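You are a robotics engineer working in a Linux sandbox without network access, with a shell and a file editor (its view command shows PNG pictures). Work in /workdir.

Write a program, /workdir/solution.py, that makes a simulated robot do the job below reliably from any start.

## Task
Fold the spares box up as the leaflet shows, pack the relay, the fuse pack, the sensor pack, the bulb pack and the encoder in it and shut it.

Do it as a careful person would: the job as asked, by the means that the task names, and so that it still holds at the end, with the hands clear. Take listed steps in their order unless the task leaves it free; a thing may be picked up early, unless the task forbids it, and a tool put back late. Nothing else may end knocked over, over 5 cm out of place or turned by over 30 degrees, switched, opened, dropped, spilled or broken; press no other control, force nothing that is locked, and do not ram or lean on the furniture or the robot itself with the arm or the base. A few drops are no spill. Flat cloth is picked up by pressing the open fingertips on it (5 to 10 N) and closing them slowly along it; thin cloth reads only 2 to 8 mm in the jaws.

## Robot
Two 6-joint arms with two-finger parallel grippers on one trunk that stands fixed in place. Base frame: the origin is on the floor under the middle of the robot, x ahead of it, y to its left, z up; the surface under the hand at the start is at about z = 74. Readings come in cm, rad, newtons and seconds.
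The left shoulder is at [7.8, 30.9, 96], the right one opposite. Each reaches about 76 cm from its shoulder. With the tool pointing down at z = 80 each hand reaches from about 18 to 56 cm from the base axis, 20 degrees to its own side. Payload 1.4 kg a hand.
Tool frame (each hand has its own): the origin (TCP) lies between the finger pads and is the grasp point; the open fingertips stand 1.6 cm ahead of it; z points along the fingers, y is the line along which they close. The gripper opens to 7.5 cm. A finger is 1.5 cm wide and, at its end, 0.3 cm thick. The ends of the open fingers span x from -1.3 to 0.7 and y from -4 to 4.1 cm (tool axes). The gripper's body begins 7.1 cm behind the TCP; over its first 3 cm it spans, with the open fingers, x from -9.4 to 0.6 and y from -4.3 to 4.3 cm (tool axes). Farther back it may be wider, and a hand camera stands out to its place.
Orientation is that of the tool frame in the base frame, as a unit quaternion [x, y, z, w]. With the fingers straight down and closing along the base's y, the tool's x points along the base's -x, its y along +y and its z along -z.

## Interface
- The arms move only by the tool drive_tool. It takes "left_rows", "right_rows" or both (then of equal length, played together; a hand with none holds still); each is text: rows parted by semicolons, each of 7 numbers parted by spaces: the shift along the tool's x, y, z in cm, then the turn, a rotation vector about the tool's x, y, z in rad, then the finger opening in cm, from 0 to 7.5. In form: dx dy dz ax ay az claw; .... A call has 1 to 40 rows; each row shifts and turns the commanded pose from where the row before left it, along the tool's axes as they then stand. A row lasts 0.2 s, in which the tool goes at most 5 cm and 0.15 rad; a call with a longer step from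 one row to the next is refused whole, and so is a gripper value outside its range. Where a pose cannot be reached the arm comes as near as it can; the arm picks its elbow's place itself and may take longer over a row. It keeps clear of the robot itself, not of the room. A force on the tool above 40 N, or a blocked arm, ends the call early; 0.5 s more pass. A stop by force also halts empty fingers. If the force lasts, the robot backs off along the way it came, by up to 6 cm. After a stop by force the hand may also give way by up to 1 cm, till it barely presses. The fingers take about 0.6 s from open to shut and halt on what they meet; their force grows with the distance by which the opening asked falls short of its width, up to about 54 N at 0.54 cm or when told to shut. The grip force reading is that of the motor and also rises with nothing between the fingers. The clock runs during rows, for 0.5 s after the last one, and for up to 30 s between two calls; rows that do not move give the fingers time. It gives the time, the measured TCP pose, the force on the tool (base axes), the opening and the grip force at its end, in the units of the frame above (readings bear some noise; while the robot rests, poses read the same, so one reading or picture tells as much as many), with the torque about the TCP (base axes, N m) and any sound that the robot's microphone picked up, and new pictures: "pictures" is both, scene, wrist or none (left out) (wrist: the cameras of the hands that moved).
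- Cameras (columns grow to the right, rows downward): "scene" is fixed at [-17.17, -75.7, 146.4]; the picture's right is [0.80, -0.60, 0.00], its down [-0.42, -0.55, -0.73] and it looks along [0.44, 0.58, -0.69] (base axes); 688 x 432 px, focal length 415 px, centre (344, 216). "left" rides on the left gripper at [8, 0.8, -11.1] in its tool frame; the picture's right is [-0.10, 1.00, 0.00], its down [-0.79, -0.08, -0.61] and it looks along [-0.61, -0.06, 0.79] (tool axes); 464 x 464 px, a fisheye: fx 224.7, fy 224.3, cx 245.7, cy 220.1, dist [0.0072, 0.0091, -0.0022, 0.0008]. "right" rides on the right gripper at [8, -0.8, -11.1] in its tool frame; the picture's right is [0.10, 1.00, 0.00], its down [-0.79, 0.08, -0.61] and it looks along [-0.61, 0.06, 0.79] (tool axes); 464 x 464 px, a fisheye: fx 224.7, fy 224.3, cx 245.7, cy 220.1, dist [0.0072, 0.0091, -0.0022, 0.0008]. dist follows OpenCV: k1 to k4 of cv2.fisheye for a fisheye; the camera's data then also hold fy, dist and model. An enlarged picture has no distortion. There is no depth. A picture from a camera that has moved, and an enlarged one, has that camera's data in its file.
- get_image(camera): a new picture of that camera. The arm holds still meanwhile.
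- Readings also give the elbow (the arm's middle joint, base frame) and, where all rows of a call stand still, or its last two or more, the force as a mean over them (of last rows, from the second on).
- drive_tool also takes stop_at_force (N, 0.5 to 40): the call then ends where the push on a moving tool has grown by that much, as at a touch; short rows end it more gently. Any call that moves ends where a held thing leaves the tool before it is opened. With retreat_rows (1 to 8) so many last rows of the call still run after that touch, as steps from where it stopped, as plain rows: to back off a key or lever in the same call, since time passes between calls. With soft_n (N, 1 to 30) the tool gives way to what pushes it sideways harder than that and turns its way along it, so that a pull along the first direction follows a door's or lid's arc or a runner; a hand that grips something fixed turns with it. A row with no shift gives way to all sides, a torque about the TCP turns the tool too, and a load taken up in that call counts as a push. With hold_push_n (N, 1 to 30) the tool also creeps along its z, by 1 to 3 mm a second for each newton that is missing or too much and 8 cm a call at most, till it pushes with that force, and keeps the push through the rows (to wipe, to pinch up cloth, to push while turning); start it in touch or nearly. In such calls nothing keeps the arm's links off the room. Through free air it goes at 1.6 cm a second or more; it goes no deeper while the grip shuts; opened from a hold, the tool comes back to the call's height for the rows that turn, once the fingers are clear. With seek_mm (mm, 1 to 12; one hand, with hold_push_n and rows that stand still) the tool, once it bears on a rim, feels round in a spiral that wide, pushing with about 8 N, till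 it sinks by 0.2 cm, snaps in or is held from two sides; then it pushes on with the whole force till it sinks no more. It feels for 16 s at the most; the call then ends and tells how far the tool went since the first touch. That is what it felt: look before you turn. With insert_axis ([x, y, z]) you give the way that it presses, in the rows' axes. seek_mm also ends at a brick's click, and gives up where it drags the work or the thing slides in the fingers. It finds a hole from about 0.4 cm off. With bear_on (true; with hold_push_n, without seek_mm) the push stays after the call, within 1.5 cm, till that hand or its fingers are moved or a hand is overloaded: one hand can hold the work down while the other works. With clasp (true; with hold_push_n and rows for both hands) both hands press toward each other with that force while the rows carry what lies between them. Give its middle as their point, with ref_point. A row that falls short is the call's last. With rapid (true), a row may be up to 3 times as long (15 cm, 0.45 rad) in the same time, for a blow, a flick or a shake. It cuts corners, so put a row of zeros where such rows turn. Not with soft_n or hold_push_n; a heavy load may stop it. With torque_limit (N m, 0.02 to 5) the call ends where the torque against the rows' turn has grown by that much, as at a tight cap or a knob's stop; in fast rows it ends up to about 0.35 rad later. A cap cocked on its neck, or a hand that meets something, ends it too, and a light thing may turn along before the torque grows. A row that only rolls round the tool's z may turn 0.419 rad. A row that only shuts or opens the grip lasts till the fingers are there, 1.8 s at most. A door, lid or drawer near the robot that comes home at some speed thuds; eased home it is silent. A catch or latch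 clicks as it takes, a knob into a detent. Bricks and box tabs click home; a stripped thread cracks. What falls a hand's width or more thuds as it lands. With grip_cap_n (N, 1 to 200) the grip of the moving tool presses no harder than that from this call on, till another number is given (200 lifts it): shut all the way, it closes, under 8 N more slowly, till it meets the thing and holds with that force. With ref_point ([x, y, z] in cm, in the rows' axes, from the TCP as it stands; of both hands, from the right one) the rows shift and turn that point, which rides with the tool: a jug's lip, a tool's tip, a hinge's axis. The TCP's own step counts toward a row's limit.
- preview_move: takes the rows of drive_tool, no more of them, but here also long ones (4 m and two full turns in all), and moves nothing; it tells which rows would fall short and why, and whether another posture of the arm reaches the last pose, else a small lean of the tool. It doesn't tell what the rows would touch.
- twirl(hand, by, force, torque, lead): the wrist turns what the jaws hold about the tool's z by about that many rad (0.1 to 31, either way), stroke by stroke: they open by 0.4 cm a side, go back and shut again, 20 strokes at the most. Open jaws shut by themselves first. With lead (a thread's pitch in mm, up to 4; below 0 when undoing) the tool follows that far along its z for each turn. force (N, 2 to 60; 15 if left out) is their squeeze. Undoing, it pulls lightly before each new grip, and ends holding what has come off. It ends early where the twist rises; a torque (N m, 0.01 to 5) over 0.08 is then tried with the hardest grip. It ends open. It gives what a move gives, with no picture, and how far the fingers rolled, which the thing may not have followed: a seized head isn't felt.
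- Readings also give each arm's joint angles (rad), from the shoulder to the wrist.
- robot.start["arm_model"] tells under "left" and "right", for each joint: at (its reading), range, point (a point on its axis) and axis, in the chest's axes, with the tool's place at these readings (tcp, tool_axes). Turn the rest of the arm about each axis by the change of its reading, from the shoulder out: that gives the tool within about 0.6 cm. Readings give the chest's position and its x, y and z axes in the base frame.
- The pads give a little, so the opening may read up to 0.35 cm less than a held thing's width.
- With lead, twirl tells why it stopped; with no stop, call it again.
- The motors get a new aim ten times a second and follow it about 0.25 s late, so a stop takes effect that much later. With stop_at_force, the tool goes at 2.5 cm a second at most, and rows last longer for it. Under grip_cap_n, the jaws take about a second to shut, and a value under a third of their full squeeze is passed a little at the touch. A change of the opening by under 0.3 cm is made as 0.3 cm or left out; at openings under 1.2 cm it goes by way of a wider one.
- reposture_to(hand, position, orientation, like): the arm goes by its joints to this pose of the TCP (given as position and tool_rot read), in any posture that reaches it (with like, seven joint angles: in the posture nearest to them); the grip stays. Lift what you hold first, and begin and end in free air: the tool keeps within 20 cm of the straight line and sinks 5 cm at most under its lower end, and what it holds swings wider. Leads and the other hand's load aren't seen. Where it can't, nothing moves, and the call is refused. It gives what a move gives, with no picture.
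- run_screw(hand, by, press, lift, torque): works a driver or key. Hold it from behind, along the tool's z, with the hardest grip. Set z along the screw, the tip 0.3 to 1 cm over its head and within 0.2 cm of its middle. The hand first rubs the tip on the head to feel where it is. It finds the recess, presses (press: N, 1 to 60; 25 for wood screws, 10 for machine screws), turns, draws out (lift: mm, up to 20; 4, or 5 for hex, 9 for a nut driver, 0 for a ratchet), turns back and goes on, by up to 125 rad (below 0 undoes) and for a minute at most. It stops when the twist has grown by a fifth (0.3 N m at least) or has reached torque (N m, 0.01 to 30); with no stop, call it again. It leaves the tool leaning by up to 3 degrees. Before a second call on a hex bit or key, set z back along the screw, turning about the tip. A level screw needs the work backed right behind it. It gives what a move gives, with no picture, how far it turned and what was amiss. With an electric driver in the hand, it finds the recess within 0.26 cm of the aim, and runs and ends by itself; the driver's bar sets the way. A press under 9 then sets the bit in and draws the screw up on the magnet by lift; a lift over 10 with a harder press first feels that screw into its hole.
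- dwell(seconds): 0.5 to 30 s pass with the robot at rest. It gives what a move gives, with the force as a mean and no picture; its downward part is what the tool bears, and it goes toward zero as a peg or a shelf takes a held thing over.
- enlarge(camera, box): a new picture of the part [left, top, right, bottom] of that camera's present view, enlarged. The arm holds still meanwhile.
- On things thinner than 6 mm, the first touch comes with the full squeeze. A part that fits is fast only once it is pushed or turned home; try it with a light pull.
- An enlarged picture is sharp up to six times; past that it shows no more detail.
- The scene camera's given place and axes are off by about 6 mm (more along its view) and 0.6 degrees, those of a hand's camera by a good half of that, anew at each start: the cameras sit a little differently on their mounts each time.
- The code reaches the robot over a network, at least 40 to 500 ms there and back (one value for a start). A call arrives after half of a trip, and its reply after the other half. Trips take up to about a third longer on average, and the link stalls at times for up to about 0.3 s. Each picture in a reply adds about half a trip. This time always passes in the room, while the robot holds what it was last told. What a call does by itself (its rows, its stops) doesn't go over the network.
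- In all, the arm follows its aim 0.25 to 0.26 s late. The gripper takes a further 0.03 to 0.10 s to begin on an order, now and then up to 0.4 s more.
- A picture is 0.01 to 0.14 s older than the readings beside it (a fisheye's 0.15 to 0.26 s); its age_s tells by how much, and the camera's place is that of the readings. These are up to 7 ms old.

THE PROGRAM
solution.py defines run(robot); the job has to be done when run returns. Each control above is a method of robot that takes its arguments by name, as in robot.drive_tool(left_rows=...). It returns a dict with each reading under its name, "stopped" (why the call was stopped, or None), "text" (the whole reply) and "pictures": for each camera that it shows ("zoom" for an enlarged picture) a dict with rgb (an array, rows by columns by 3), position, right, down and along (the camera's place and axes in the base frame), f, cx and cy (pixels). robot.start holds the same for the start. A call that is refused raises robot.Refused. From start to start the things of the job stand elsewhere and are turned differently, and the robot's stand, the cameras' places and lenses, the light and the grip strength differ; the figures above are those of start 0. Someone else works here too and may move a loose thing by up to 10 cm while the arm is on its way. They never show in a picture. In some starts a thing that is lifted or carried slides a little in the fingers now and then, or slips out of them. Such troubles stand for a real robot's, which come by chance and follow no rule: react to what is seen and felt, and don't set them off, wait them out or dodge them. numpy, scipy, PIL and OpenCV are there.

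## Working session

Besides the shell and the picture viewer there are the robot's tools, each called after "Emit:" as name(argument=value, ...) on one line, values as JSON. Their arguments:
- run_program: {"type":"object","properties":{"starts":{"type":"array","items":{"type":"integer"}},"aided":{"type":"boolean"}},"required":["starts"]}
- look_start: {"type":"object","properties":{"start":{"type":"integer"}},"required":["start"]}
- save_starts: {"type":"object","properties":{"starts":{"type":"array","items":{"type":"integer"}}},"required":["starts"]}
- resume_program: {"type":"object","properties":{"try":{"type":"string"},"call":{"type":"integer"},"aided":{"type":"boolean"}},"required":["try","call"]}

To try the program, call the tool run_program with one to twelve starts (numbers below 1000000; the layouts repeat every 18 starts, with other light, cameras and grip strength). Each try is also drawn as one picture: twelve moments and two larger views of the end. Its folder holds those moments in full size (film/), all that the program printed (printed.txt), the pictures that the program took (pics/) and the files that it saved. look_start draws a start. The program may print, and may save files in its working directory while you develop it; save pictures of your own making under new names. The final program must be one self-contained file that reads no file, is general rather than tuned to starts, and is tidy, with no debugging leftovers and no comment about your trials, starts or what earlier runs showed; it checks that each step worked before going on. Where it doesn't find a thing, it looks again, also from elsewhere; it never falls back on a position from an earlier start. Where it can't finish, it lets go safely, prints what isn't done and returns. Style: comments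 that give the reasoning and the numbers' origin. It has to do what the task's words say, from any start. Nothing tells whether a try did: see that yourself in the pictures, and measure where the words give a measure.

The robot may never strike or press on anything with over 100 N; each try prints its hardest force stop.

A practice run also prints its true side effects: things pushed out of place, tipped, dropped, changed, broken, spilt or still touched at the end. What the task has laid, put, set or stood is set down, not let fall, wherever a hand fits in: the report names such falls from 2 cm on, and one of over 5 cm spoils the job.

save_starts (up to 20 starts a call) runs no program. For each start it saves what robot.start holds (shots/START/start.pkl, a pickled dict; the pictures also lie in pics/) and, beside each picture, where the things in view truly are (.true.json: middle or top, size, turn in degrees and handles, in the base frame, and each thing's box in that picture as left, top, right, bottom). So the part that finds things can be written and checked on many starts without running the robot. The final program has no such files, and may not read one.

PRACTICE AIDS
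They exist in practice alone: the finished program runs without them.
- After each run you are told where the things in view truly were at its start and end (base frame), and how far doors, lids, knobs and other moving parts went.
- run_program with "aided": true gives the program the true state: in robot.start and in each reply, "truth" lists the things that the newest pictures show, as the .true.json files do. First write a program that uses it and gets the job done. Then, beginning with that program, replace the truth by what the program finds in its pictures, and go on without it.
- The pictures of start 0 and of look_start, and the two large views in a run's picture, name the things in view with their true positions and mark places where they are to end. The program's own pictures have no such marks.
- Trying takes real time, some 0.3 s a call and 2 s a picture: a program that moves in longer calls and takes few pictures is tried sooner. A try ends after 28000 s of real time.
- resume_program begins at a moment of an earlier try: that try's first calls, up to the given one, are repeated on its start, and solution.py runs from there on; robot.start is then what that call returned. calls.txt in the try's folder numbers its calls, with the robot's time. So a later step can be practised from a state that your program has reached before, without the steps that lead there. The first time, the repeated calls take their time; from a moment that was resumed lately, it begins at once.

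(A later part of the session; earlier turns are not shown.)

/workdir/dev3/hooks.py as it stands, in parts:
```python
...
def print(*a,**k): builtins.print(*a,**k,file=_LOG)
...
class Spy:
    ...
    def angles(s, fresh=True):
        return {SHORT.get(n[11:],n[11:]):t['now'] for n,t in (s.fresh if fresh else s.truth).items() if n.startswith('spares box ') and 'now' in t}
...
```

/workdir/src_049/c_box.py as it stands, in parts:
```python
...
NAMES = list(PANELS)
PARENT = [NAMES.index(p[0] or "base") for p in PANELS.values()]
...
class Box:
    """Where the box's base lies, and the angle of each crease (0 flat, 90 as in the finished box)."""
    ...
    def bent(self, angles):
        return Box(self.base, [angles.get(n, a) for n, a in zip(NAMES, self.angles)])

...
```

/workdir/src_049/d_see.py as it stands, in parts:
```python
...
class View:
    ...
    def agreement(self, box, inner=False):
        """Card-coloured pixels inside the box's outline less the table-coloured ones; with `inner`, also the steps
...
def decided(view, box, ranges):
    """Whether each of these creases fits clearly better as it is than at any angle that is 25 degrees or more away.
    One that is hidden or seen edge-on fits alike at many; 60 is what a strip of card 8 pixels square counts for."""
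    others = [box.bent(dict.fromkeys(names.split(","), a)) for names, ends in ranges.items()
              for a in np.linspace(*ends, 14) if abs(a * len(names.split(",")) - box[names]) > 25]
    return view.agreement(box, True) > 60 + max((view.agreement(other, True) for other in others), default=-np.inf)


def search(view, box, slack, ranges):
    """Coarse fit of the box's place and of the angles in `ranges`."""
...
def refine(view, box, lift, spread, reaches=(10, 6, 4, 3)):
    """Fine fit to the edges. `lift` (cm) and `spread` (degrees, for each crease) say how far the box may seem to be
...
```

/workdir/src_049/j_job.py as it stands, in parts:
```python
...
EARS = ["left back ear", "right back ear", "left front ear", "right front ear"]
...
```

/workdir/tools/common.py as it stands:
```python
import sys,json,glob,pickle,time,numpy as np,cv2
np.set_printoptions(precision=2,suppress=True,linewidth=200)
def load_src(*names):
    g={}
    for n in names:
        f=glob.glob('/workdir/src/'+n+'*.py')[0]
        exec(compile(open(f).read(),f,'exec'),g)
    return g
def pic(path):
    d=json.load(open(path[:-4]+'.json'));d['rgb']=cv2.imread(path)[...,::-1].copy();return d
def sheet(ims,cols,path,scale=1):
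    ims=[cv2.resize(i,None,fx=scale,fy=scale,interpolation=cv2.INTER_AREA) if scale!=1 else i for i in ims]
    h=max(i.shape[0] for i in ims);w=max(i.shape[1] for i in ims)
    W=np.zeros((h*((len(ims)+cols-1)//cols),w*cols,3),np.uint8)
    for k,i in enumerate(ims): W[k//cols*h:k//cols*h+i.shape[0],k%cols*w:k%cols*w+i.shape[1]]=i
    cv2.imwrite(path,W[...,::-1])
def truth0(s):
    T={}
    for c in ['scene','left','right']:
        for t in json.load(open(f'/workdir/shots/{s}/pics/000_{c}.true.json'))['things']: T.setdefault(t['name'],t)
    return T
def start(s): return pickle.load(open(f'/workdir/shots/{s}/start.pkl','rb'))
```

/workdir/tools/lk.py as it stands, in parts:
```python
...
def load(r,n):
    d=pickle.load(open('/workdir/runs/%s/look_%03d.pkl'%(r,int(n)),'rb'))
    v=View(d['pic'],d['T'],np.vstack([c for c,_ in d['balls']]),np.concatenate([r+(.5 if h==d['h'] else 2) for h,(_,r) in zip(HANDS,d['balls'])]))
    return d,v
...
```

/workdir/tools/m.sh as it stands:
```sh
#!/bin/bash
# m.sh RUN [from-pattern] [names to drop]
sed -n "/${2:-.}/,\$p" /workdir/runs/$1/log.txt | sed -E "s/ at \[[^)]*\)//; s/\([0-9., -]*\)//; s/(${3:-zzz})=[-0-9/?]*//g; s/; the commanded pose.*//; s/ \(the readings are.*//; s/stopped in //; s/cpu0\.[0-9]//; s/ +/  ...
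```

```bash
cd /workdir; D='Lbe|Rbe|Lfe|Rfe|top|inner|front'; for s in 0 9; do echo "=== $s"; tools/m.sh 049_start$s '===== shutting' $D | cut -c1-160 | sed -E 's/: in \[[^]]*\]//' | awk '/FAILED/{n++} {print} n==2{exit} /pressed/{exit}' | grep -v "held thing" | head -52; done
```

```text
=== 0
===== shutting the lid
('Shut', 2.5, -26, 'right', -1, 15) ('Press', , 'left', 30, -16, -45) cost 5.7
 look[696 1637s] l ok d [0.08 0.2 0.05] -0.3 back=18/18? lid=-0/-1 flap=83/82 Rside=90/90? Rwing=89/88 Lside=90/89 Lwing=90/88? 
 holder at [ 0.46 -7.83 4.73]
 look[701 1644s] r ok d [ 0.05 -0.22 -0.13] 0.3 back=16/18? lid=-0/-1 flap=82/82 Rside=91/90? Rwing=87/88 Lside=90/89 Lwing=90/88? 
 up out [-0.83 -0.04 15.38] tilt -28.4 op 7.46 g0 F [ 4 -4 1]
 [708] taken
 T[708 1656s] flap=82 lid=10 Rwing=88 Lside=89 Rside=90 Lwing=88
 goal 20 at 20 lag -0.7 off [ 0.28 -0.67 -0.24] fw -0.9 op 7.5 g0
 goal 38 at 34 lag 0.6 off [0.08 0.39 0.44] fw -0.2 op 7.5 g3
 goal 51 at 40 lag 1.9 off [-0.03 0.96 1.7 ] fw 2.1 op 7.5 g2
 goal 51 at 42 lag 1.8 off [0.02 0.86 1.67] fw 4.3 op 7.5 g2
 goal 51 at 42 lag 1.8 off [-0.03 0.85 1.67] fw 6.0 op 7.5 g2
 goal 51 at 42 lag 1.7 off [0.03 0.81 1.52] fw 6.0 op 7.5 g3
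 goal 51 at 42 lag 1.8 off [-0.01 0.84 1.62] fw 6.0 op 7.5 g3
 goal 51 at 42 lag 1.7 off [0.05 0.85 1.52] fw 6.0 op 7.5 g3
 goal 51 at 42 lag 1.7 off [0.01 0.84 1.49] fw 6.0 op 7.5 g2
 goal 51 at 42 lag 1.7 off [-0. 0.87 1.52] fw 6.0 op 7.5 g2
 goal 51 at 42 lag 1.7 off [0.03 0.82 1.47] fw 6.0 op 7.5 g3
 goal 51 at 42 lag 1.6 off [0.05 0.85 1.39] fw 6.0 op 7.5 g3
 FAILED the lid's wings do not go in
 look[726 1681s] l ok d [-0.24 -2.95 0.18] -0.1 back=46/44 lid=7/11 flap=82/82 Rside=92/90 Rwing=86/88 Lside=90/89? Lwing=90/88? cpu2.6
('Shut', -2.5, -42, 'right', -1, 30) ('Press', , 'left', 30, -32, -45) cost 5.9
 look[730 1692s] l ok d [ 0.26 -0.07 -0.07] -0.2 back=47/44? lid=7/11 flap=81/82 Rside=90/90 Rwing=88/88 Lside=90/89 Lwing=90/88 
 holder at [ 0.32 -7.91 4.66]
 look[735 1699s] r ok d [0.64 0.01 0.04] 1.4 back=46/44? lid=8/11 flap=81/82 Rside=90/90 Rwing=88/88 Lside=89/89 Lwing=90/88? 
 up out [-2.25 -0.43 15.45] tilt -42.7 op 7.46 g0 F [ 3 -4 0]
 [741] taken
 T[741 1708s] flap=82 lid=17 Lwing=88 Rwing=88 Rside=90 Lside=89
 goal 26 at 26 lag -0.8 off [ 0.42 -0.81 -0.23] fw -1.0 op 7.5 g1
 goal 44 at 44 lag -0.2 off [ 0.29 -0.31 0.03] fw -1.2 op 7.5 g0
 goal 51 at 51 lag -0.3 off [ 0.17 -0.41 0. ] fw -1.5 op 7.5 g0
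 look[748 1720s] r ok d [-1.21 -0.31 -0.08] -1.1 back=91/44? lid=52/51 flap=83/82 Rside=90/90? Rwing=88/88 Lside=89/89 Lwing=90/88 
 goal 60 at 60 lag -0.9 off [ 1.34 -0.5 -0.7 ] fw -1.0 op 7.5 g0
 goal 69 at 69 lag -0.2 off [ 0.24 -0.33 -0.12] fw -1.3 op 7.5 g0
 look[751 1725s] r ok d [ 0.02 -0.1 -0.08] -0.2 back=90/44? lid=67/70 flap=83/82 Rside=90/90? Rwing=88/88 Lside=89/89 Lwing=90/88 
 look[755 1730s] r ok d [-0.12 0.16 0.05] -0.1 back=91/44? lid=70/70 flap=83/82 Rside=91/90? Rwing=88/88 Lside=89/89 Lwing=90/88 
 tilted out [-9.86 -0.07 8.94] tilt 8.9 op 7.46 g0 F [0 2 1]
 [758] taken
 T[758 1733s] flap=82 lid=70 Lwing=88 Lside=89 Rwing=88
 pushed 4.4 out [-9.59 0.13 8.71] tilt 10.6 op 5.74 g0 F [0 2 2]
 [760] taken
 T[760 1735s] flap=99 lid=72 Lwing=88 Lside=89 Rwing=88
 lowered out [-9.96 0.1 7.32] tilt 14.4 op 4.58 g11 F [-3 -1 6]
 [762] taken
 T[762 1738s] flap=116 lid=83 Lwing=88 Lside=89 Rwing=88
 pushed 3.7 out [-9.83 0.28 8.92] tilt 11.1 op 3.87 g9 F [-2 -1 3]
 [764] taken
 T[764 1741s] flap=120 lid=76 Lwing=88 Lside=89 Rwing=88
 lowered out [-10.16 0.24 7.69] tilt 14.7 op 3.94 g12 F [-2 0 6]
 [766] taken
 T[766 1743s] flap=118 lid=81 Lwing=88 Lside=89 Rwing=88
=== 9
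===== shutting the lid
('Shut', 2.5, -42, 'right', -1, 0) ('Press', , 'left', 15, -32, -45) cost 4.2
 look[709 1568s] l ok d [-0.23 -0.07 0.01] 0.1 back=19/12? lid=-0/9 flap=82/82 Rside=90/89? Rwing=87/87 Lside=92/90 Lwing=92/90? 
 holder at [-2.19 -7.88 4.39]
 look[713 1573s] r ok d [ 0.38 -0.21 0.06] -0.0 back=19/12? lid=-0/9 flap=82/82 Rside=90/89 Rwing=86/87? Lside=91/90 Lwing=93/90? 
 up out [-0.7 -0.19 15.54] tilt -43.2 op 7.49 g0 F [ 2 -2 -2]
 [720] taken
 T[720 1584s] flap=82 lid=61 Rwing=87 Lside=89 Rside=89 Lwing=90
 goal 20 at 20 lag -0.1 off [ 0.53 -0.26 0.4 ] fw -0.1 op 7.5 g0
 goal 38 at 26 lag 2.4 off [0.66 1.77 1.58] fw 2.7 op 7.5 g1
 goal 44 at 27 lag 3.0 off [0.63 2.15 2.11] fw 6.0 op 7.5 g1
 goal 45 at 28 lag 3.1 off [0.59 2.13 2.26] fw 6.0 op 7.5 g1
 goal 46 at 30 lag 3.3 off [0.57 2.25 2.36] fw 6.0 op 7.5 g1
 goal 48 at 30 lag 3.4 off [0.49 2.28 2.48] fw 6.0 op 7.5 g1
 goal 48 at 30 lag 3.2 off [0.43 2.33 2.21] fw 6.0 op 7.5 g1
 goal 48 at 32 lag 3.1 off [0.36 2.3 2.08] fw 6.0 op 7.5 g1
 goal 50 at 32 lag 3.1 off [0.22 2.73 1.8 ] fw 6.0 op 7.5 g1
 goal 50 at 32 lag 3.0 off [0.18 2.63 1.75] fw 6.0 op 7.5 g1
 goal 50 at 33 lag 3.0 off [0.14 2.52 1.75] fw 6.0 op 7.5 g1
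 goal 51 at 33 lag 3.1 off [0.15 2.58 1.92] fw 6.0 op 7.5 g1
 FAILED the lid's wings do not go in
 look[738 1608s] l ok d [-4.15 -4.34 -0.1 ] -0.3 back=32/34 lid=34/32 flap=82/82 Rside=89/89 Rwing=85/84 Lside=92/89? Lwing=93/84? cpu2.7
('Shut', 0, -42, 'right', -1, 30) ('Press', , 'left', 30, -16, -45) cost 5.4
 look[742 1618s] l ok d [-0.17 0.28 0.02] 0.3 back=33/34? lid=34/32 flap=83/82 Rside=89/89 Rwing=85/84 Lside=92/89 Lwing=92/84? 
 holder at [-2.16 -7.89 4.58]
 look[747 1624s] r ok d [ 0.03 -0.2 0.06] -0.1 back=31/34? lid=35/32 flap=83/82 Rside=90/89 Rwing=85/84 Lside=93/89 Lwing=92/84? 
 up out [-5.8 0.02 13.59] tilt -34.4 op 7.49 g0 F [-2 -4 2]
 [753] taken
 T[753 1632s] flap=82 lid=57 Rwing=85 Lside=89 Lwing=85
 goal 51 at 51 lag -0.3 off [-0.08 -0.36 -0.05] fw -0.3 op 7.5 g0
 look[758 1640s] r ok d [ 0.15 0.4 -0. ] -0.1 back=87/34? lid=58/62 flap=85/82 Rside=90/89 Rwing=85/87 Lside=93/89? Lwing=91/87 
 goal 60 at 60 lag -0.3 off [-0.12 -0.74 0.11] fw -0.3 op 7.5 g0
 goal 69 at 69 lag -0.3 off [ 0.05 -0.01 -0.29] fw -0.7 op 7.5 g0
 look[761 1644s] r ok d [-0.11 -0.02 -0.06] -0.0 back=92/34? lid=68/69 flap=85/82 Rside=91/89 Rwing=85/87 Lside=93/89? Lwing=91/87 
 look[765 1648s] r ok d [-0.06 -0.13 0.04] 0.1 back=92/34? lid=66/67 flap=85/82 Rside=91/89 Rwing=85/87 Lside=93/89? Lwing=91/87 
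 tilted out [-9.64 0.05 9.18] tilt 9.3 op 7.49 g1 F [-2 -4 1]
 [767] taken
 T[767 1650s] flap=82 lid=67 Rwing=87 Lwing=87 Rside=89
 pushed 4.4 out [-9.95 0.14 8.25] tilt 10.4 op 5.45 g1 F [4 4 1]
 [769] taken
 T[769 1652s] flap=96 lid=74 Rwing=87 Lwing=87 Rside=89
 lowered out [-10.88 -0.04 6.3 ] tilt 13.1 op 4.37 g3 F [-3 -7 2]
 [771] taken
 T[771 1654s] flap=108 lid=85 Rwing=88 Rside=89 Lwing=88
 pressed 2 out [-9.47 -0.18 5.08] tilt -6.6 op 7.49 g0 F [5 4 1]
```

```bash
cd /workdir; D='Lbe|Rbe|Lfe|Rfe|top|inner|front|Rside|Lside'; for s in 0 4 8; do echo "=== $s"; tools/m.sh 049_start$s '===== shutting' $D | cut -c1-160 | sed -E 's/: in \[[^]]*\]//; s/(Rside|Lside|top|inner|front)=[0-9]* ?//g' | grep -v "held thing\|taken\| goal " | sed -n '/tilted/,$p' | awk '/^ T\[/{sub(/^ T\[[0-9]* [0-9]*s\]/,""); sub(/Rwing=[0-9]* ?/,""); sub(/Lwing=[0-9]* ?/,""); printf " >>%s", $0; next} {printf "\n%s", $0}' | sed -E 's/ +/ /g' | grep -v "holder at\| up out" | awk '/FAILED/{n++} n<=1{print} n==1 && /tilted/{exit}' | head -30; done; for s in 2 7 10; do echo "=== $s"; tools/m.sh 049_start$s 'tilted' $D | cut -c1-160 | sed -E 's/: in \[[^]]*\]//; s/(Rside|Lside|top|inner|front|Rwing|Lwing)=[0-9]* ?//g' | grep -v "held thing\|taken\| goal " |  awk '/^ T\[/{sub(/^ T\[[0-9]* [0-9]*s\]/,""); printf " >>%s", $0; next} {printf "\n%s", $0}' | sed -E 's/ +/ /g' | grep -E "tilted|pushed|lowered|pressed 12|look"; done
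```

```text
=== 0

 tilted out [-9.86 -0.07 8.94] tilt 8.9 op 7.46 g0 F [0 2 1] >> flap=82 lid=70 
 pushed 4.4 out [-9.59 0.13 8.71] tilt 10.6 op 5.74 g0 F [0 2 2] >> flap=99 lid=72 
 lowered out [-9.96 0.1 7.32] tilt 14.4 op 4.58 g11 F [-3 -1 6] >> flap=116 lid=83 
 pushed 3.7 out [-9.83 0.28 8.92] tilt 11.1 op 3.87 g9 F [-2 -1 3] >> flap=120 lid=76 
 lowered out [-10.16 0.24 7.69] tilt 14.7 op 3.94 g12 F [-2 0 6] >> flap=118 lid=81 
 pushed 3.0 out [-9.78 0.44 8.97] tilt 10.6 op 3.72 g9 F [1 2 3] >> flap=119 lid=76 
 lowered out [-10.09 0.33 7.73] tilt 14.1 op 3.76 g12 F [-2 -1 7] >> flap=117 lid=81 
 FAILED the lid's flap does not go in
 look[775 1756s] r ok d [-0. 0.37 -0.02] 0.0 back=47/44? lid=47/46 flap=84/82 Rwing=86/88 Lwing=90/88 cpu2.8
('Shut', 0, -34, 'right', -1, 15) ('Press', , 'left', 30, -16, -45) cost 6.9
 look[778 1770s] l ok d [0.15 0.6 0.18] -0.5 back=49/44? lid=46/46 flap=87/82 Rwing=88/88 Lwing=91/88 
 look[783 1777s] r ok d [-0.06 -0.03 -0.09] 0.3 back=49/44? lid=47/46 flap=86/82 Rwing=88/88 Lwing=91/88? 
 look[794 1796s] r ok d [-0.1 -0.1 0.07] 0.2 back=87/44? lid=59/63 flap=86/82 Rwing=88/88 Lwing=91/88 
 look[797 1800s] r ok d [ 0.01 -0.13 0.01] -0.0 back=89/44? lid=73/76 flap=86/82 Rwing=88/88 Lwing=91/88 
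 look[801 1806s] r ok d [-0.06 0.04 -0.03] -0.0 back=89/44? lid=71/74 flap=84/82 Rwing=88/88 Lwing=91/88 
 tilted out [-9.64 -0.12 8.93] tilt 9.4 op 7.50 g0 F [2 1 0] >> flap=82 lid=74 
=== 4

 tilted out [-9.83 -0.11 9.05] tilt 8.9 op 7.50 g0 F [-4 -2 1] >> flap=83 lid=69 
 pushed 4.4 out [-9.71 0.41 9.1 ] tilt 10.3 op 5.67 g1 F [-2 1 4] >> flap=93 lid=68 
 lowered out [-10.62 0.38 7.07] tilt 12.5 op 4.57 g2 F [ 0 -1 4] >> flap=111 lid=80 
 pushed 3.7 out [-10.32 0.49 8.7 ] tilt 9.9 op 3.76 g8 F [0 1 1] >> flap=117 lid=77 
 lowered out [-10.79 0.51 7.45] tilt 13.2 op 3.78 g9 F [-1 0 6] >> flap=115 lid=82 
 pushed 3.0 out [-10.37 0.76 9.05] tilt 9.8 op 3.22 g17 F [0 1 3] >> flap=119 lid=76 
 lowered out [-10.67 0.82 7.89] tilt 14.3 op 3.19 g15 F [-2 1 8] >> flap=118 lid=81 
 FAILED the lid's flap does not go in
 look[713 1519s] r ok d [-0.08 0.42 0.04] -0.8 back=46/90? lid=47/45 flap=85/84 Rwing=86/88 Lwing=91/89 cpu2.0
('Shut', 0, -42, 'right', -1, 30) ('Press', , 'left', 30, -16, -45) cost 6.7
 look[716 1530s] l ok d [0.34 0.23 0.03] 0.3 back=46/90? lid=48/45 flap=89/84 Rwing=89/88 Lwing=92/89 
 look[721 1536s] r ok d [-0.16 -0.16 0.11] -0.1 back=47/90? lid=47/45 flap=86/84 Rwing=89/88 Lwing=92/89? 
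 look[732 1552s] r ok d [-0.02 0.17 -0.08] -0.2 back=87/90? lid=59/63 flap=88/84 Rwing=89/88 Lwing=92/89 
 look[735 1556s] r ok d [ 0.08 0.08 -0.08] -0.1 back=90/90? lid=70/74 flap=88/83 Rwing=89/88 Lwing=92/89 
 look[738 1559s] r ok d [-0.08 -0.01 0.02] 0.2 back=90/90? lid=70/75 flap=87/83 Rwing=89/88 Lwing=92/89 cpu1.0
 tilted out [-9.85 -0.03 8.92] tilt 8.8 op 7.50 g0 F [-1 -3 0] >> flap=83 lid=75 
=== 8

 tilted out [-9.71 -0.15 8.96] tilt 9.5 op 7.46 g0 F [-2 -2 0] >> flap=87 lid=68 
 pushed 4.4 out [-10.56 0.29 8.41] tilt 10.6 op 4.52 g1 F [-5 -3 0] >> flap=98 lid=72 
 lowered out [-10.97 0.16 6.42] tilt 12.4 op 4.50 g0 F [-3 -5 2] >> flap=93 lid=84 
 pressed 2 out [-10.76 0.07 5.27] tilt -8.6 op 7.24 g0 F [ 4 4 -2] >> flap=90 lid=90 
 pressed 2 out [-10.78 0.02 4.86] tilt -8.9 op 7.24 g0 F [2 2 2] >> flap=89 lid=91 
 pressed 7 out [-10.95 -0.06 4.53] tilt -9.6 op 7.26 g1 F [3 3 5] >> flap=88 lid=92 
 pressed 12 out [-11.13 -0.24 4.4 ] tilt -9.8 op 7.26 g0 F [ 2 0 10] >> flap=88 lid=92 
 look[692 1462s] r BAD d [0. 0. 0.] 0.0 back=90/87? lid=90/91 flap=88/88 Rwing=86/88 Lwing=89/88? cpu3.1
 look[695 1473s] l ok d [ 0.43 -0.2 -0.02] -0.3 back=91/87 lid=37/91 flap=88/88 Rwing=86/88 Lwing=89/88? cpu3.2
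 FAILED the lid does not stay shut
 look[697 1478s] l ok d [-0.01 0.16 0.02] -0.2 back=90/87 lid=37/91 flap=88/88 Rwing=86/88 Lwing=89/88? cpu2.0
('Shut', 0, -42, 'right', -1, 0) ('Press', , 'left', 15, -32, -45) cost 5.2
 look[701 1488s] l BAD d [0. 0. 0.] 0.0 back=90/87 lid=37/91 flap=88/88 Rwing=86/88 Lwing=89/88? 
 look[702 1489s] r BAD d [0. 0. 0.] 0.0 back=90/87 lid=37/91 flap=88/88 Rwing=86/88 Lwing=89/88? 
 look[705 1496s] r ok d [-0.31 0.05 0.08] 0.1 back=89/87 lid=40/91 flap=86/88 Rwing=86/88 Lwing=89/88? 
 look[712 1506s] r BAD d [0. 0. 0.] 0.0 back=89/87 lid=40/91 flap=86/88 Rwing=86/88 Lwing=89/88? 
 look[723 1521s] r ok d [ 0.23 0.06 -0.07] -0.3 back=90/87 lid=78/91 flap=86/88 Rwing=86/88 Lwing=89/88? 
 look[726 1524s] r ok d [ 0.06 0.07 -0.03] 0.2 back=91/87 lid=85/91 flap=86/88 Rwing=86/88 Lwing=89/88? cpu1.0
 look[729 1528s] r ok d [ 0.05 0.3 -0.02] 0.0 back=93/87 lid=83/91 flap=86/88 Rwing=86/88 Lwing=89/88? cpu1.0
 tilted out [-9.74 -0.16 8.49] tilt 9.5 op 7.24 g0 F [ 6 5 -2] >> flap=88 lid=91 back=87 
=== 2
 tilted out [-9.75 -0.08 9.09] tilt 9.2 op 7.49 g0 F [-1 -2 2] >> flap=82 lid=69 
 pushed 4.4 out [-9.96 0.37 9.08] tilt 10.5 op 5.71 g0 F [-1 0 3] >> flap=83 lid=70 
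 lowered out [-10.97 0.36 8.35] tilt 12.6 op 4.36 g4 F [-4 -6 9] >> flap=90 lid=74 
 pushed 3.7 out [-10.73 0.42 8.36] tilt 9.6 op 3.83 g2 F [0 1 1] >> flap=100 lid=75 
 lowered out [-11.16 0.26 6.53] tilt 11.6 op 3.83 g2 F [ 1 -1 2] >> flap=95 lid=87 
 pressed 12 out [-10.84 -0.42 4.72] tilt -9.7 op 7.33 g0 F [ 1 -2 10] >> flap=88 lid=92 
 look[800 1793s] r ok d [ 0.07 -0.1 0.11] 0.2 back=83/87 lid=96/91 flap=86/88 /88 /90? cpu2.7
=== 7
 tilted out [-9.79 -0.05 9.08] tilt 9.1 op 7.47 g1 F [-3 -4 0] >> flap=85 lid=68 
 pushed 4.4 out [-9.96 0.43 8.96] tilt 10.4 op 5.40 g1 F [2 4 1] >> flap=96 lid=70 
 lowered out [-10.88 0.3 6.75] tilt 12.2 op 4.51 g1 F [-2 -3 2] >> flap=94 lid=83 
 pressed 12 out [-10.65 -0.5 4.64] tilt -9.7 op 7.47 g0 F [-2 -2 10] >> flap=88 lid=92 
 look[686 1722s] r BAD d [0. 0. 0.] 0.0 back=90/87 lid=90/91 flap=88/88 /88 /90? cpu3.1
 look[689 1735s] l ok d [-0.04 0.04 -0.01] 0.7 back=89/87 lid=90/91 flap=88/88 /88 /90? cpu1.9
=== 10
 tilted out [-9.7 0.07 8.65] tilt 9.1 op 7.45 g0 F [1 1 1] >> flap=85 lid=70 
 pushed 4.4 out [-9.44 0.22 7.77] tilt 10.9 op 5.48 g2 F [ 9 10 1] >> flap=105 lid=75 
 lowered out [-9.95 0.19 6.74] tilt 13.6 op 4.56 g6 F [-7 -6 4] >> flap=114 lid=84 
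 pressed 12 out [-9.76 0.15 4.44] tilt -7.8 op 7.51 g0 F [ 1 -1 13] >> lid=92 flap=88 
 look[872 2010s] l ok d [ 0.18 -0.58 -0.01] -0.4 back=88/87 lid=90/91 flap=86/89 /88 /89? cpu2.9
```

```bash
cd /workdir; sed -n '/^class Poke/,/^class Roll/p' src/h_ways.py | head -32; for s in 0 1 2 4 5 6 7 8 9 10 11 12; do echo "$s: $(sed -n '/===== turning/,/CK .* s3/p' runs/049_start$s/log.txt | grep -E "^\('Poke|goal|look" | awk '/Poke/{if(g)printf "%s | ", g; g=""; n=$2 $3; gsub(/[\x27,]/,"",n); printf "%s ", substr($2,2,1) substr($3,1,1)} /goal/{g=$2"/"$4" fw"$(NF-3)} {l=$0} END{printf "%s  ", g; n=split(l,a," "); for(i=1;i<=n;i++) if(a[i]~/^[LR][fb]e=/) printf "%s ",a[i]}')"; done; for s in 0 2 4 5 7 8 9 10; do echo "$s $(sed -n '/===== raising the lid/,/CK .* s6/p' runs/049_start$s/log.txt | grep -E "goal" | tail -1 | cut -c1-60) $(sed -n '/===== raising the lid/,/CK .* s6/p' runs/049_start$s/log.txt | grep look | tail -1 | grep -oE "(back|lid|[LR]be)=[-0-9/?]*" | tr '\n' ' ') $(grep -A3 '===== shutting' runs/049_start$s/log.txt >/dev/null; sed -n '/===== shutting/,$p' runs/049_start$s/log.txt | grep -m1 'T\[' | grep -oE "(back|lid)=[-0-9]*" | tr '\n' ' ')"; done; cat tools/lk.py
```

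```text
class Poke(Way):
    """Shut fingers push an ear round while the other hand holds the box. They lean back so that only their tips
    touch it, low down: a push at its top would tip the side wall in and jam the ear on the card under it, or later
    bend the wall out. `facing` is the angle from the push to the tool's x at first; the hand follows a share of the turn.
    Where room is short it starts with only a `part` of its lean, since the first degrees take little force."""
    CHOICES = dict(hand=HANDS, facing=range(-150, 181, 30), share=[1, .66, .33, 0], part=[1, .35])
    RADIUS, HEIGHT = 4.3, 1.7

    def __init__(self, box, name, hand, facing, share, part):
        self.name, self.hand, self.ignores = name, hand, [name]
        side = PARENT[NAMES.index(name)]
        mirror = np.r_[np.sign(OUTLINE[NAMES.index(name)].mean(0)), 1]
        way = lambda deg: (cos(deg)[:, None] * Y - sin(deg)[:, None] * X) * mirror
        self.angles = e = np.arange(-27, 142, 3.0)
        ahead, off = way(e + 90), facing + (share - 1) * e
        # Over their last 3.2 cm the fingers widen by 1.3 cm on their backs and by 1.9 cm on the side of the tool's -x.
        lean = 5 + atan(np.hypot(1.3 * sin(off), 1.9 * np.minimum(cos(off), 0)), 3.2)
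        R = turn(np.cross(ahead, Z), lean * np.interp(e, [0, 33], [part, 1])) @ frame(-Z, way(e + 90 + off))
        clear = CARD / 2 + np.hypot(.75 * cos(off), .3 * sin(off))
        tips = [9.65, 7.82, self.HEIGHT] * mirror + self.RADIUS * way(e) - clear[:, None] * ahead
        # On a side wall that leans out, the ear rises as it turns in; tips that got under it would lever the wall down.
        leaning = about(PIVOT[side], AXIS[side], np.clip(box.angles[side], 72, 90) - 92)
        self.path, self.ahead = placed(R, apply(leaning, tips), END), rotate(leaning, ahead)
        self.claws, self.points = 0 * e, np.tile(END, (len(e), 1))
        self.pushes = np.interp(e, [-8, 15, 141], [0, 1, 2.5])[:, None] * self.ahead
        keys = self.path[np.searchsorted(e, [-27, 0, 30, 63, 100, 141])]
        self.poses = np.concatenate([raised(keys[:1], 6), keys, raised(keys[3:4], 6)])
        self.openings, self.cost = np.zeros(len(self.poses)), lean.mean() / 25 + 1.5 * (1 - part)


class Roll(Astride):
0: lb 141/141 fw-2.0 | rf 141/141 fw-1.5 | lf 141/141 fw-2.5 | rb 141/141 fw-1.2  Rfe=88/81 Rbe=91/88 Lfe=85/85 Lbe=85/85 
1: rb 141/141 fw-1.3 | lb 141/141 fw-1.9 | lf 141/141 fw-2.2 | rf 141/141 fw-2.6  Rfe=79/80 Rbe=86/85 Lfe=79/80 Lbe=88/86 
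2: rb 141/141 fw-1.4 | lb 141/141 fw-2.1 | rf 141/141 fw-1.3 | lf 141/141 fw-2.4  Rfe=90/88 Rbe=79/81 Lfe=84/82 Lbe=79/79 
4: rb 141/141 fw-1.0 | lf 141/141 fw-2.0 | lb 141/141 fw-2.0 | rf 141/141 fw-2.0  Rfe=90/85 Rbe=84/85 Lfe=85/84 Lbe=87/88 
5: lf 141/141 fw-3.0 | lb 141/141 fw-1.9 | rb 141/141 fw-1.6 | rf 141/141 fw-1.4  Rfe=93/88 Rbe=87/85 Lfe=83/81 Lbe=88/89? 
6: lb 141/141 fw-1.7 | rf 141/141 fw-0.7 | lf 141/141 fw-2.0 | rb 141/141 fw-1.2  Rfe=83/83 Rbe=94/88 Lfe=82/82 Lbe=85/85 
7: rf 141/138 fw-1.1 | lb 141/141 fw-2.1 | lf 141/141 fw-2.9 | rb 141/141 fw-0.9  Rfe=83/83 Rbe=90/88 Lfe=86/85 Lbe=85/84 
8: lf 141/141 fw-2.9 | rb 141/141 fw-1.4 | lb 141/141 fw-2.3 | rf 141/141 fw-1.1  Rfe=92/89 Rbe=89/88 Lfe=82/80 Lbe=87/88? 
9: rf 141/141 fw-1.1 | lb 141/141 fw-2.1 | rb 141/141 fw-1.5 | lf 141/141 fw-2.9  Rfe=87/84 Rbe=79/80? Lfe=85/85 Lbe=83/83 
10: rf 141/141 fw-0.9 | lb 141/141 fw-2.0 | rb 141/141 fw-1.5 | lf 141/141 fw-1.9  Rfe=87/87 Rbe=81/81 Lfe=94/84 Lbe=81/82 
11: lb 141/141 fw-1.4 | rb 141/141 fw-1.5 | lf 141/141 fw-1.9 | rf 141/141 fw-2.0  Rfe=83/81 Rbe=85/87 Lfe=80/80 Lbe=84/85 
12: lf 141/141 fw-1.6 | rb 141/141 fw-1.1 | rf 141/141 fw-2.5 | lb 141/141 fw-2.7  Rfe=82/82 Rbe=88/85 Lfe=81/81 Lbe=90/90 
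0     goal 56 at 56 lag 0.2 off [ 0.28  0.06 -0.32] fw 2.0 op  back=17/18 Rbe=85/87 Lbe=84/85  lid=10 
2     goal 56 at 56 lag -0.3 off [-0.15  0.12  0.76] fw 1.9 op back=19/18 lid=0/2 Rbe=78/81 Lbe=79/82  lid=11 
4     goal 56 at 56 lag -0.1 off [ 0.07 -0.18 -0.18] fw 1.0 op back=16/18 lid=-0/-1 Rbe=82/85 Lbe=87/88  lid=9 
5     goal 56 at 56 lag -0.1 off [0.08 0.19 0.44] fw -0.8 op 0 back=17/19 lid=0/-1? Rbe=83/85 Lbe=87/88  
7     goal 56 at 56 lag -0.1 off [ 0.23 -0.07  0.  ] fw 1.3 op back=18/19 Rbe=86/88 Lbe=83/84  lid=9 
8     goal 56 at 56 lag -0.1 off [ 0.15 -0.13 -0.06] fw 1.3 op back=16/17 lid=-0/-2 Rbe=86/87 Lbe=87/88  lid=9 
9     goal 56 at 56 lag 0.0 off [ 0.08 -0.14 -0.24] fw 1.0 op  back=18/12 lid=-0/9? Rbe=78/80 Lbe=83/83  lid=61 
10     goal 56 at 54 lag 0.3 off [0.1  0.38 0.04] fw 2.3 op 0.2 back=19/21 Rbe=79/82 Lbe=80/83  lid=10 
# lk.py RUN:N ... draws looks with the fitted box (red) and the true angles (green)
import sys,pickle,glob
from common import *
S=load_src(*'abcdefghij');globals().update({k:v for k,v in (S if isinstance(S,dict) else vars(S)).items() if not k.startswith('__')})
def load(r,n):
    d=pickle.load(open('/workdir/runs/%s/look_%03d.pkl'%(r,int(n)),'rb'))
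    v=View(d['pic'],d['T'],np.vstack([c for c,_ in d['balls']]),np.concatenate([r+(.5 if h==d['h'] else 2) for h,(_,r) in zip(HANDS,d['balls'])]))
    return d,v
def drawn(v,boxes,size=400):
    im=cv2.resize(np.clip(v.rgb,0,255).astype(np.uint8)[...,::-1],None,fx=2,fy=2)
    for b,col in boxes:
        i=v.edges(b)[0];px=v.pixel(apply(b.panels()[RIM_PANEL[i]],RIM[i]))
        for p in px: cv2.circle(im,tuple((2*p+.5).astype(int)),1,col,-1)
    return cv2.resize(im[:720,100:820],(size,size),interpolation=cv2.INTER_AREA)
if __name__=='__main__':
    ims=[]
    for a in sys.argv[1:]:
        d,v=load(*a.split(':'));b=Box(*d['after']);print(a,'eye',apply(inv(b.base),v.T[:3,3]).round(0),d['ranges'])
        ims.append(drawn(v,[(b,(0,0,255))]))
    cv2.imwrite('/workdir/pics/a.png',np.hstack(ims))
```

```bash
cd /workdir; sed -n '/^class View/,$p' src/d_see.py | sed -n '/def agreement/,$p'
```

```text
    def agreement(self, box, inner=False):
        """Card-coloured pixels inside the box's outline less the table-coloured ones; with `inner`, also the steps
        of light along its cut edges, a full one weighing as much as a band of card 9 pixels wide."""
        px = self.pixel(apply(box.panels()[RIM_PANEL], RIM))
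        mask = filled(self.light.shape, [px[RIM_PANEL == k] for k in range(len(NAMES))])
        score = cv2.sumElems(self.evidence * mask)[0]
        if inner:
            index, _, _, length, _, _ = self.edges(box)
            score += 150 * (sample(self.step, px[index]) * length)[RIM_CUT[index]].sum()
        return score

    def match(self, box, reach):
        """For each expected edge point, the pixel of the likeliest real edge within `reach` pixels across it."""
        index, flat, n, _, clear, line = self.edges(box)
        px = self.pixel(apply(box.panels()[RIM_PANEL[index]], flat))
        keep = (clear | line) & (sample(self.light, px) > 8)
        index, flat, n, line, px = index[keep], flat[keep], n[keep], line[keep], px[keep]
        if len(index) < 10:
            return index[:0], flat[:0], n[:0], n[:0], 0
        steps = np.arange(-reach - 3, reach + 3.01, .5)
        path = px[:, None] + steps[:, None] * n[:, None]
        warm, evidence, dark = sample(self.warm, path), sample(self.evidence, path), sample(self.line, path)
        border = (warm[:, 4:-8] - warm[:, 8:-4]) * (evidence[:, :-12] > .3) * (evidence[:, 12:] < -.3)
        strength = np.where(line[:, None], dark[:, 6:-6] - .04, border) * np.exp(-.3 * (steps[6:-6] / reach) ** 2)
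        best = strength.argmax(1)
        rows, mid = np.arange(len(best)), np.clip(best, 1, strength.shape[1] - 2)
        before, peak, after = (strength[rows, mid + k] for k in (-1, 0, 1))
        offset = steps[6:-6][best] + .5 * np.clip(.5 * (before - after) / np.minimum(before - 2 * peak + after, -1e-6), -.5, .5)
        found = (peak > .04) & (best == mid)
        # An outline point counts as refuted where the picture shows only card, or only table, on both sides of it.
        inner, outer = evidence[:, len(steps) // 2 - 6], evidence[:, len(steps) // 2 + 6]
        refuted = ~line & ~found & ((inner < -.5) | (outer > .5))
        return index[found], flat[found], n[found], (px + offset[:, None] * n)[found], refuted.sum()


def shifted(view, box, slack, unknown):
    """The box moved by up to `slack` cm, and by 4 degrees for each of them, to where its outline has card inside it
    and table outside. Panels that swing with the `unknown` creases are left out."""
    known = ~CARRIES[[NAMES.index(n) for n in unknown]].any(0)
    steps = np.array(list(itertools.product(np.linspace(-1, 1, 11), repeat=3)))
    while slack > .6:
        index, flat, n, _, clear, _ = view.edges(box)
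        use = clear & known[RIM_PANEL[index]]
        if use.sum() < 20:
            break
        p = apply(box.panels()[RIM_PANEL[index]], flat)[use][::2]
        across = unit(view.ray(view.pixel(p) + n[use][::2]) - view.ray(view.pixel(p))) * max(slack / 5, .3)
        moves = placed(turn(Z, 4 * slack * steps[:, 2]), box.base[:3, 3] + slack * steps * [1, 1, 0], box.base[:3, 3])
        inner, outer = (sample(view.evidence, view.pixel(apply(moves[:, None], p + s * across))) for s in (-1, 1))
        # Of places that fit alike, the nearest is taken.
        score = (np.minimum(inner, -outer) + .3 * (inner - outer)).sum(1) - 2 * norm(steps) ** 2
        box, slack = Box(moves[score.argmax()] @ box.base, box.angles), slack / 3
    return box


def swung(view, box, ranges, step):
    """The box with each of the creases, in turn, at the angle in its range that fits best, or at the nearest of those
    that fit alike. A key of `ranges` may name several creases, parted by commas, that bend alike."""
    for names, (low, high) in ranges.items():
        tries = [box.bent(dict.fromkeys(names.split(","), a)) for a in np.linspace(low, high, int((high - low) / step) + 2)]
        box = max(tries, key=lambda b: view.agreement(b, True) - .4 * abs(b[names] - box[names]))
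    return box


def decided(view, box, ranges):
    """Whether each of these creases fits clearly better as it is than at any angle that is 25 degrees or more away.
    One that is hidden or seen edge-on fits alike at many; 60 is what a strip of card 8 pixels square counts for."""
    others = [box.bent(dict.fromkeys(names.split(","), a)) for names, ends in ranges.items()
              for a in np.linspace(*ends, 14) if abs(a * len(names.split(",")) - box[names]) > 25]
    return view.agreement(box, True) > 60 + max((view.agreement(other, True) for other in others), default=-np.inf)


def search(view, box, slack, ranges):
    """Coarse fit of the box's place and of the angles in `ranges`."""
    box = shifted(view, box, slack, [n for names in ranges for n in names.split(",")])
    if len(ranges) == 2:                   # two creases may hide each other's error, so all their pairs are tried
        grids = [[dict.fromkeys(names.split(","), a) for a in np.linspace(*ends, 9)] for names, ends in ranges.items()]
        box = max((box.bent({**a, **b}) for a, b in itertools.product(*grids)), key=view.agreement)
    box = swung(view, box, ranges, 4)
    for step in (.4, .2):
        for _ in range(8):
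            best = max([box] + [box.moved(*(s * step * e * [1, 1, 3])) for e in np.eye(3) for s in (1, -1)], key=view.agreement)
            if best is box:
                break
            box = best
    return swung(view, box, ranges, 3)


def refine(view, box, lift, spread, reaches=(10, 6, 4, 3)):
    """Fine fit to the edges. `lift` (cm) and `spread` (degrees, for each crease) say how far the box may seem to be
    off the table and its creases off their known angles. Returns the box, the edge points that agree with it and
    the number that don't."""
    known = box.angles
    weight = 1 / np.r_[5, 5, lift, lift * 2, lift * 2, 15, spread[1:]] ** 2
    for reach in reaches:
        index, flat, n, seen, refuted = view.match(box, reach)
        if len(index) < 15:
            return box, None, refuted
        for _ in range(3):
            T = box.panels()
            p = apply(T[RIM_PANEL[index]], flat)
            miss = ((view.pixel(p) - seen) * n).sum(1)
            slope = np.stack([((view.pixel(p + .01 * e) - seen) * n).sum(1) - miss for e in np.eye(3)], 1) / .01
            axes = np.vstack([np.eye(3), rotate(T, AXIS)[1:]])
            pivots = np.vstack([np.tile(T[0, :3, 3], (3, 1)), apply(T, PIVOT)[1:]])
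            swings = (np.cross(axes, p[:, None] - pivots) * slope[:, None]).sum(-1) * np.radians(1)
            J = np.c_[slope, swings * np.vstack([np.ones((3, len(p))), CARRIES[1:, RIM_PANEL[index]]]).T]
            # Neighbouring points share their errors, so each counts as good to 2 pixels only.
            w = .25 / (1 + (3 * miss / reach) ** 2) ** 2
            off = np.r_[0, 0, T[0, 2, 3] - TABLE - CARD / 2, np.degrees([-T[0, 1, 2], T[0, 0, 2]]), 0, (box.angles - known)[1:]]
            x = -np.linalg.solve(J.T @ (J * w[:, None]) + np.diag(weight), J.T @ (w * miss) + weight * off)
            box = Box(pose(spin(np.radians(x[3:6])) @ T[0, :3, :3], T[0, :3, 3] + x[:3]), box.angles + np.r_[0, x[6:]])
    good = abs(miss) < 1.5
    return box, (index[good], flat[good], n[good], seen[good]), refuted + (~good).sum()


# The table is mapped in cells of 0.5 cm, over all that the arms can reach.
CELL, CORNER = 0.5, np.array([-10.0, -90.0])
GRID = np.stack([*np.meshgrid(*(c + CELL * np.arange(n) for c, n in zip(CORNER, (220, 320))), indexing="ij"),
                 np.full((220, 320), TABLE)], -1)


def lookup(field, points):
    cell = np.clip(np.round((points[..., :2] - CORNER) / CELL).astype(int), 0, np.array(field.shape) - 1)
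    return field[cell[..., 0], cell[..., 1]]


def find_blank(views):
    """The flat blank: where its shape covers the most card and the least table, tried every cm and 4 degrees."""
    seen = sum(sample(v.evidence, v.pixel(GRID[::2, ::2])) for v in views).astype(np.float32)
    best = -np.inf
    for yaw in range(0, 360, 4):
        shape = filled((73, 73), [(corners @ turn(Z, yaw)[:2, :2].T + 36)[:, ::-1] for corners in OUTLINE])
        # Card just outside the outline speaks against a place, too.
        score = cv2.filter2D(seen, -1, 2 * shape - cv2.dilate(shape, np.ones((5, 5))), borderType=cv2.BORDER_CONSTANT)
        cell = np.unravel_index(score.argmax(), score.shape)
        if score[cell] > best:
            best, box = score[cell], Box(pose(turn(Z, yaw), GRID[::2, ::2][cell] + CARD / 2 * Z))
    return box, best
```

```bash
cd /workdir/tools; python lk.py 049_start8:692 049_start8:695 049_start7:686; cat > t11.py <<'E'
from lk import *
for a in sys.argv[1:]:
    d,v=load(*a.split(':'));b0=Box(d['base'],d['angles'])
    b=search(v,b0,d['slack'],d['ranges']);o=search(v,b0.bent(d['rival']),d['slack'],{}) if d['rival'] else b
    out=a+' '
    for x,free in ((b,d['ranges']),(o,{})):
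        touched=abs(x.angles)+np.isin(NAMES,EARS)*x.angles[PARENT]>1
        y,p,bad=refine(v,x,.1,np.where(np.isin(NAMES,",".join(free).split(",")),20,np.where(touched,2,.01)))
        out+='| back %.0f lid %.0f agr %.0f/%.0f pts %s bad %d dec %s '%(x['back'],x['lid'],v.agreement(x),v.agreement(x,True),p and len(p[0]),bad,decided(v,y,free))
    print(out)
E
python t11.py 049_start8:692 049_start8:695 049_start7:686 049_start7:689 049_start2:800 049_start10:872 049_start0:821 049_start4:757 049_start9:785 049_start8:753
```

```text
049_start8:692 eye [20. -9. 22.] {'back': (10, 92), 'lid': (0, 92)}
049_start8:695 eye [ 17. -11.  31.] {'back': (10, 92), 'lid': (0, 92)}
049_start7:686 eye [17. -4. 25.] {'back': (10, 92), 'lid': (0, 92)}
049_start8:692 | back 86 lid 47 agr 18237/21274 pts 229 bad 71 dec False | back 90 lid 90 agr 17849/20757 pts 303 bad 13 dec True 
049_start8:695 | back 92 lid 36 agr 13122/15369 pts 261 bad 90 dec True | back 90 lid 90 agr 12945/15350 pts 311 bad 18 dec True 
049_start7:686 | back 83 lid 42 agr 19838/23455 pts 225 bad 62 dec False | back 90 lid 90 agr 19970/22859 pts 286 bad 27 dec True 
049_start7:689 | back 89 lid 92 agr 12898/15313 pts 305 bad 12 dec True | back 90 lid 90 agr 12909/15331 pts 305 bad 11 dec True 
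049_start2:800 | back 86 lid 92 agr 23443/28209 pts 314 bad 17 dec True | back 90 lid 90 agr 23131/26382 pts 308 bad 25 dec True 
049_start10:872 | back 89 lid 92 agr 16557/19672 pts 335 bad 5 dec True | back 90 lid 90 agr 16549/19569 pts 337 bad 4 dec True 
049_start0:821 | back 86 lid 92 agr 19706/23049 pts 289 bad 13 dec True | back 90 lid 90 agr 19764/22599 pts 290 bad 4 dec True 
049_start4:757 | back 89 lid 92 agr 20155/22991 pts 291 bad 21 dec True | back 90 lid 90 agr 20135/23007 pts 290 bad 15 dec True 
049_start9:785 | back 86 lid 92 agr 20825/24092 pts 301 bad 16 dec True | back 90 lid 90 agr 20708/23222 pts 305 bad 6 dec True 
049_start8:753 | back 89 lid 92 agr 13155/17352 pts 327 bad 23 dec True | back 90 lid 90 agr 13235/16414 pts 312 bad 34 dec True 
```

View /workdir/pics/a.png

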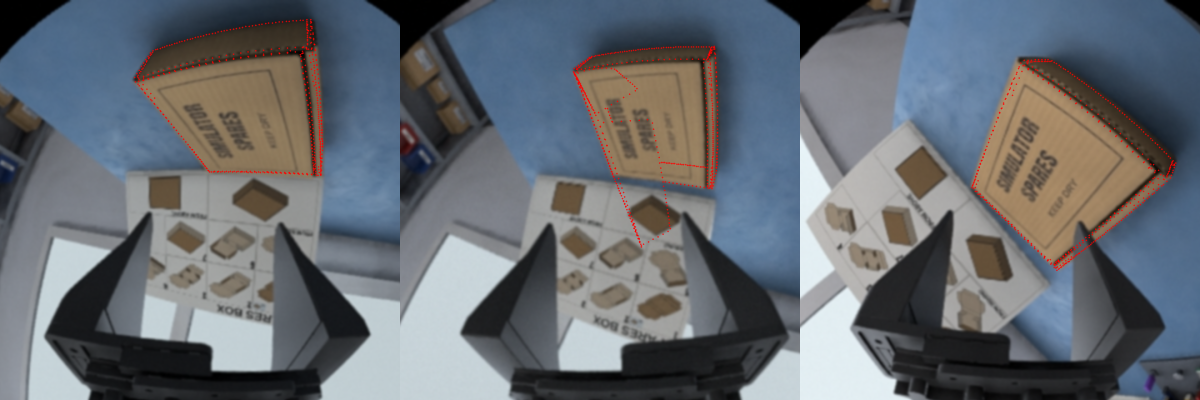

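```bash
cd /workdir/tools; export OMP_NUM_THREADS=1 OPENBLAS_NUM_THREADS=1; cat > t12.py <<'E'
from lk import *
from multiprocessing import Pool
def one(f):
    r,n=f.split('/')[-2],f[-7:-4]
    d=pickle.load(open(f,'rb'))
    if not d['ranges']: return None
    d,v=load(r,n);b0=Box(d['base'],d['angles']);res=[]
    for start,free in [(b0,d['ranges'])]+([(b0.bent(d['rival']),{})] if d['rival'] else []):
        x=search(v,start,d['slack'],free)
        touched=abs(x.angles)+np.isin(NAMES,EARS)*x.angles[PARENT]>1
        y,p,bad=refine(v,x,.1,np.where(np.isin(NAMES,",".join(free).split(",")),20,np.where(touched,2,.01)))
        keys=list(d['ranges']);keys=['back,lid'] if 'lid' in keys else keys
        err=max([abs(y[k]-sum(d['truth'].get(n,0) for n in k.split(','))) for k in keys if all(n in d['fresh'] or n=='back' for n in k.split(','))],default=-1)
        res.append((err,v.agreement(x,True),len(p[0]) if p else 0,bad,decided(v,y,free)))
    return r,n,list(d['ranges']),res
if __name__=='__main__':
    R=[x for x in Pool(2).map(one,sorted(glob.glob('/workdir/runs/049*/look_*.pkl'))) if x]
    pickle.dump(R,open('/tmp/t12.pkl','wb'))
E
time python t12.py; python - <<'E'
import pickle,numpy as np
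R=pickle.load(open('/tmp/t12.pkl','rb'));print(len(R))
for r,n,k,res in R:
    if len(res)==2 and abs(res[0][0]-res[1][0])>10:
        a,b=res;good=int(b[0]<a[0]);old=int(b[1]>a[1]);new=int(b[2]-3*b[3]>a[2]-3*a[3]);m=(b[2]-3*b[3]-a[2]+3*a[3])
        if old!=good or new!=good or abs(m)<80: print(r,n,k,'good',good,'old',old,'new',new,[(round(x[0]),round(x[1]),x[2],x[3]) for x in res])
print(sum(len(x[3])==2 for x in R),'with rival')
E=np.array([(min(res,key=lambda x:x[0])[0] if len(res)==2 else res[0][0],(lambda x:x[3]/max(x[2],1))(min(res,key=lambda x:x[0]))) for r,n,k,res in R])
for lo,hi in((0,.1),(.1,.2),(.2,.25),(.25,.3),(.3,.4),(.4,.6),(.6,9)):
    e=E[(E[:,1]>=lo)&(E[:,1]<hi)&(E[:,0]>=0),0];print(lo,hi,len(e),'err>8:',(e>8).sum(),'err>15:',(e>15).sum())
for r,n,k,res in R:
    x=min(res,key=lambda x:x[0])
    if x[0]>10: print(r,n,k,[round(v) for v in x])
E
```

```text
414
049_start0 373 ['front', 'top,inner'] good 1 old 1 new 1 [(140, 26332, 120, np.int64(25)), (3, 27531, 122, np.int64(6))]
049_start11 580 ['front', 'top,inner'] good 0 old 0 new 0 [(19, 37040, 99, np.int64(29)), (89, 32958, 92, np.int64(37))]
049_start11 613 ['front', 'top,inner'] good 0 old 0 new 0 [(5, 32694, 120, np.int64(37)), (84, 28220, 97, np.int64(53))]
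049_start12 521 ['front', 'top,inner'] good 0 old 0 new 0 [(5, 40935, 150, np.int64(36)), (83, 36061, 96, np.int64(22))]
049_start12 523 ['front', 'top,inner'] good 0 old 0 new 0 [(10, 45045, 164, np.int64(18)), (83, 39126, 104, np.int64(20))]
049_start2 345 ['front', 'top,inner'] good 0 old 0 new 1 [(4, 37189, 153, np.int64(37)), (112, 34324, 115, np.int64(18))]
049_start4 409 ['front', 'top,inner'] good 1 old 1 new 1 [(140, 28426, 125, np.int64(32)), (3, 30814, 131, np.int64(10))]
049_start6 407 ['front', 'top,inner'] good 0 old 1 new 0 [(128, -13546, 0, np.int64(115)), (176, -9745, 0, np.int64(117))]
049_start7 686 ['back', 'lid'] good 1 old 0 new 1 [(55, 23455, 225, np.int64(62)), (0, 22859, 286, np.int64(27))]
049_start8 692 ['back', 'lid'] good 1 old 0 new 1 [(44, 21274, 229, np.int64(71)), (0, 20757, 303, np.int64(13))]
049_start8 695 ['back', 'lid'] good 1 old 0 new 1 [(51, 15369, 261, np.int64(90)), (1, 15350, 311, np.int64(18))]
049_start8 697 ['back', 'lid'] good 1 old 0 new 1 [(52, 15610, 265, np.int64(58)), (1, 15456, 312, np.int64(11))]
66 with rival
0 0.1 269 err>8: 13 err>15: 8
0.1 0.2 83 err>8: 11 err>15: 10
0.2 0.25 27 err>8: 3 err>15: 2
0.25 0.3 11 err>8: 3 err>15: 1
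0.3 0.4 12 err>8: 1 err>15: 1
0.4 0.6 5 err>8: 1 err>15: 1
0.6 9 2 err>8: 1 err>15: 1
real	5m34.919s
user	10m21.631s
sys	0m15.373s
Traceback (most recent call last):
  File "<stdin>", line 13, in <module>
TypeError: type numpy.bool doesn't define __round__ method
```

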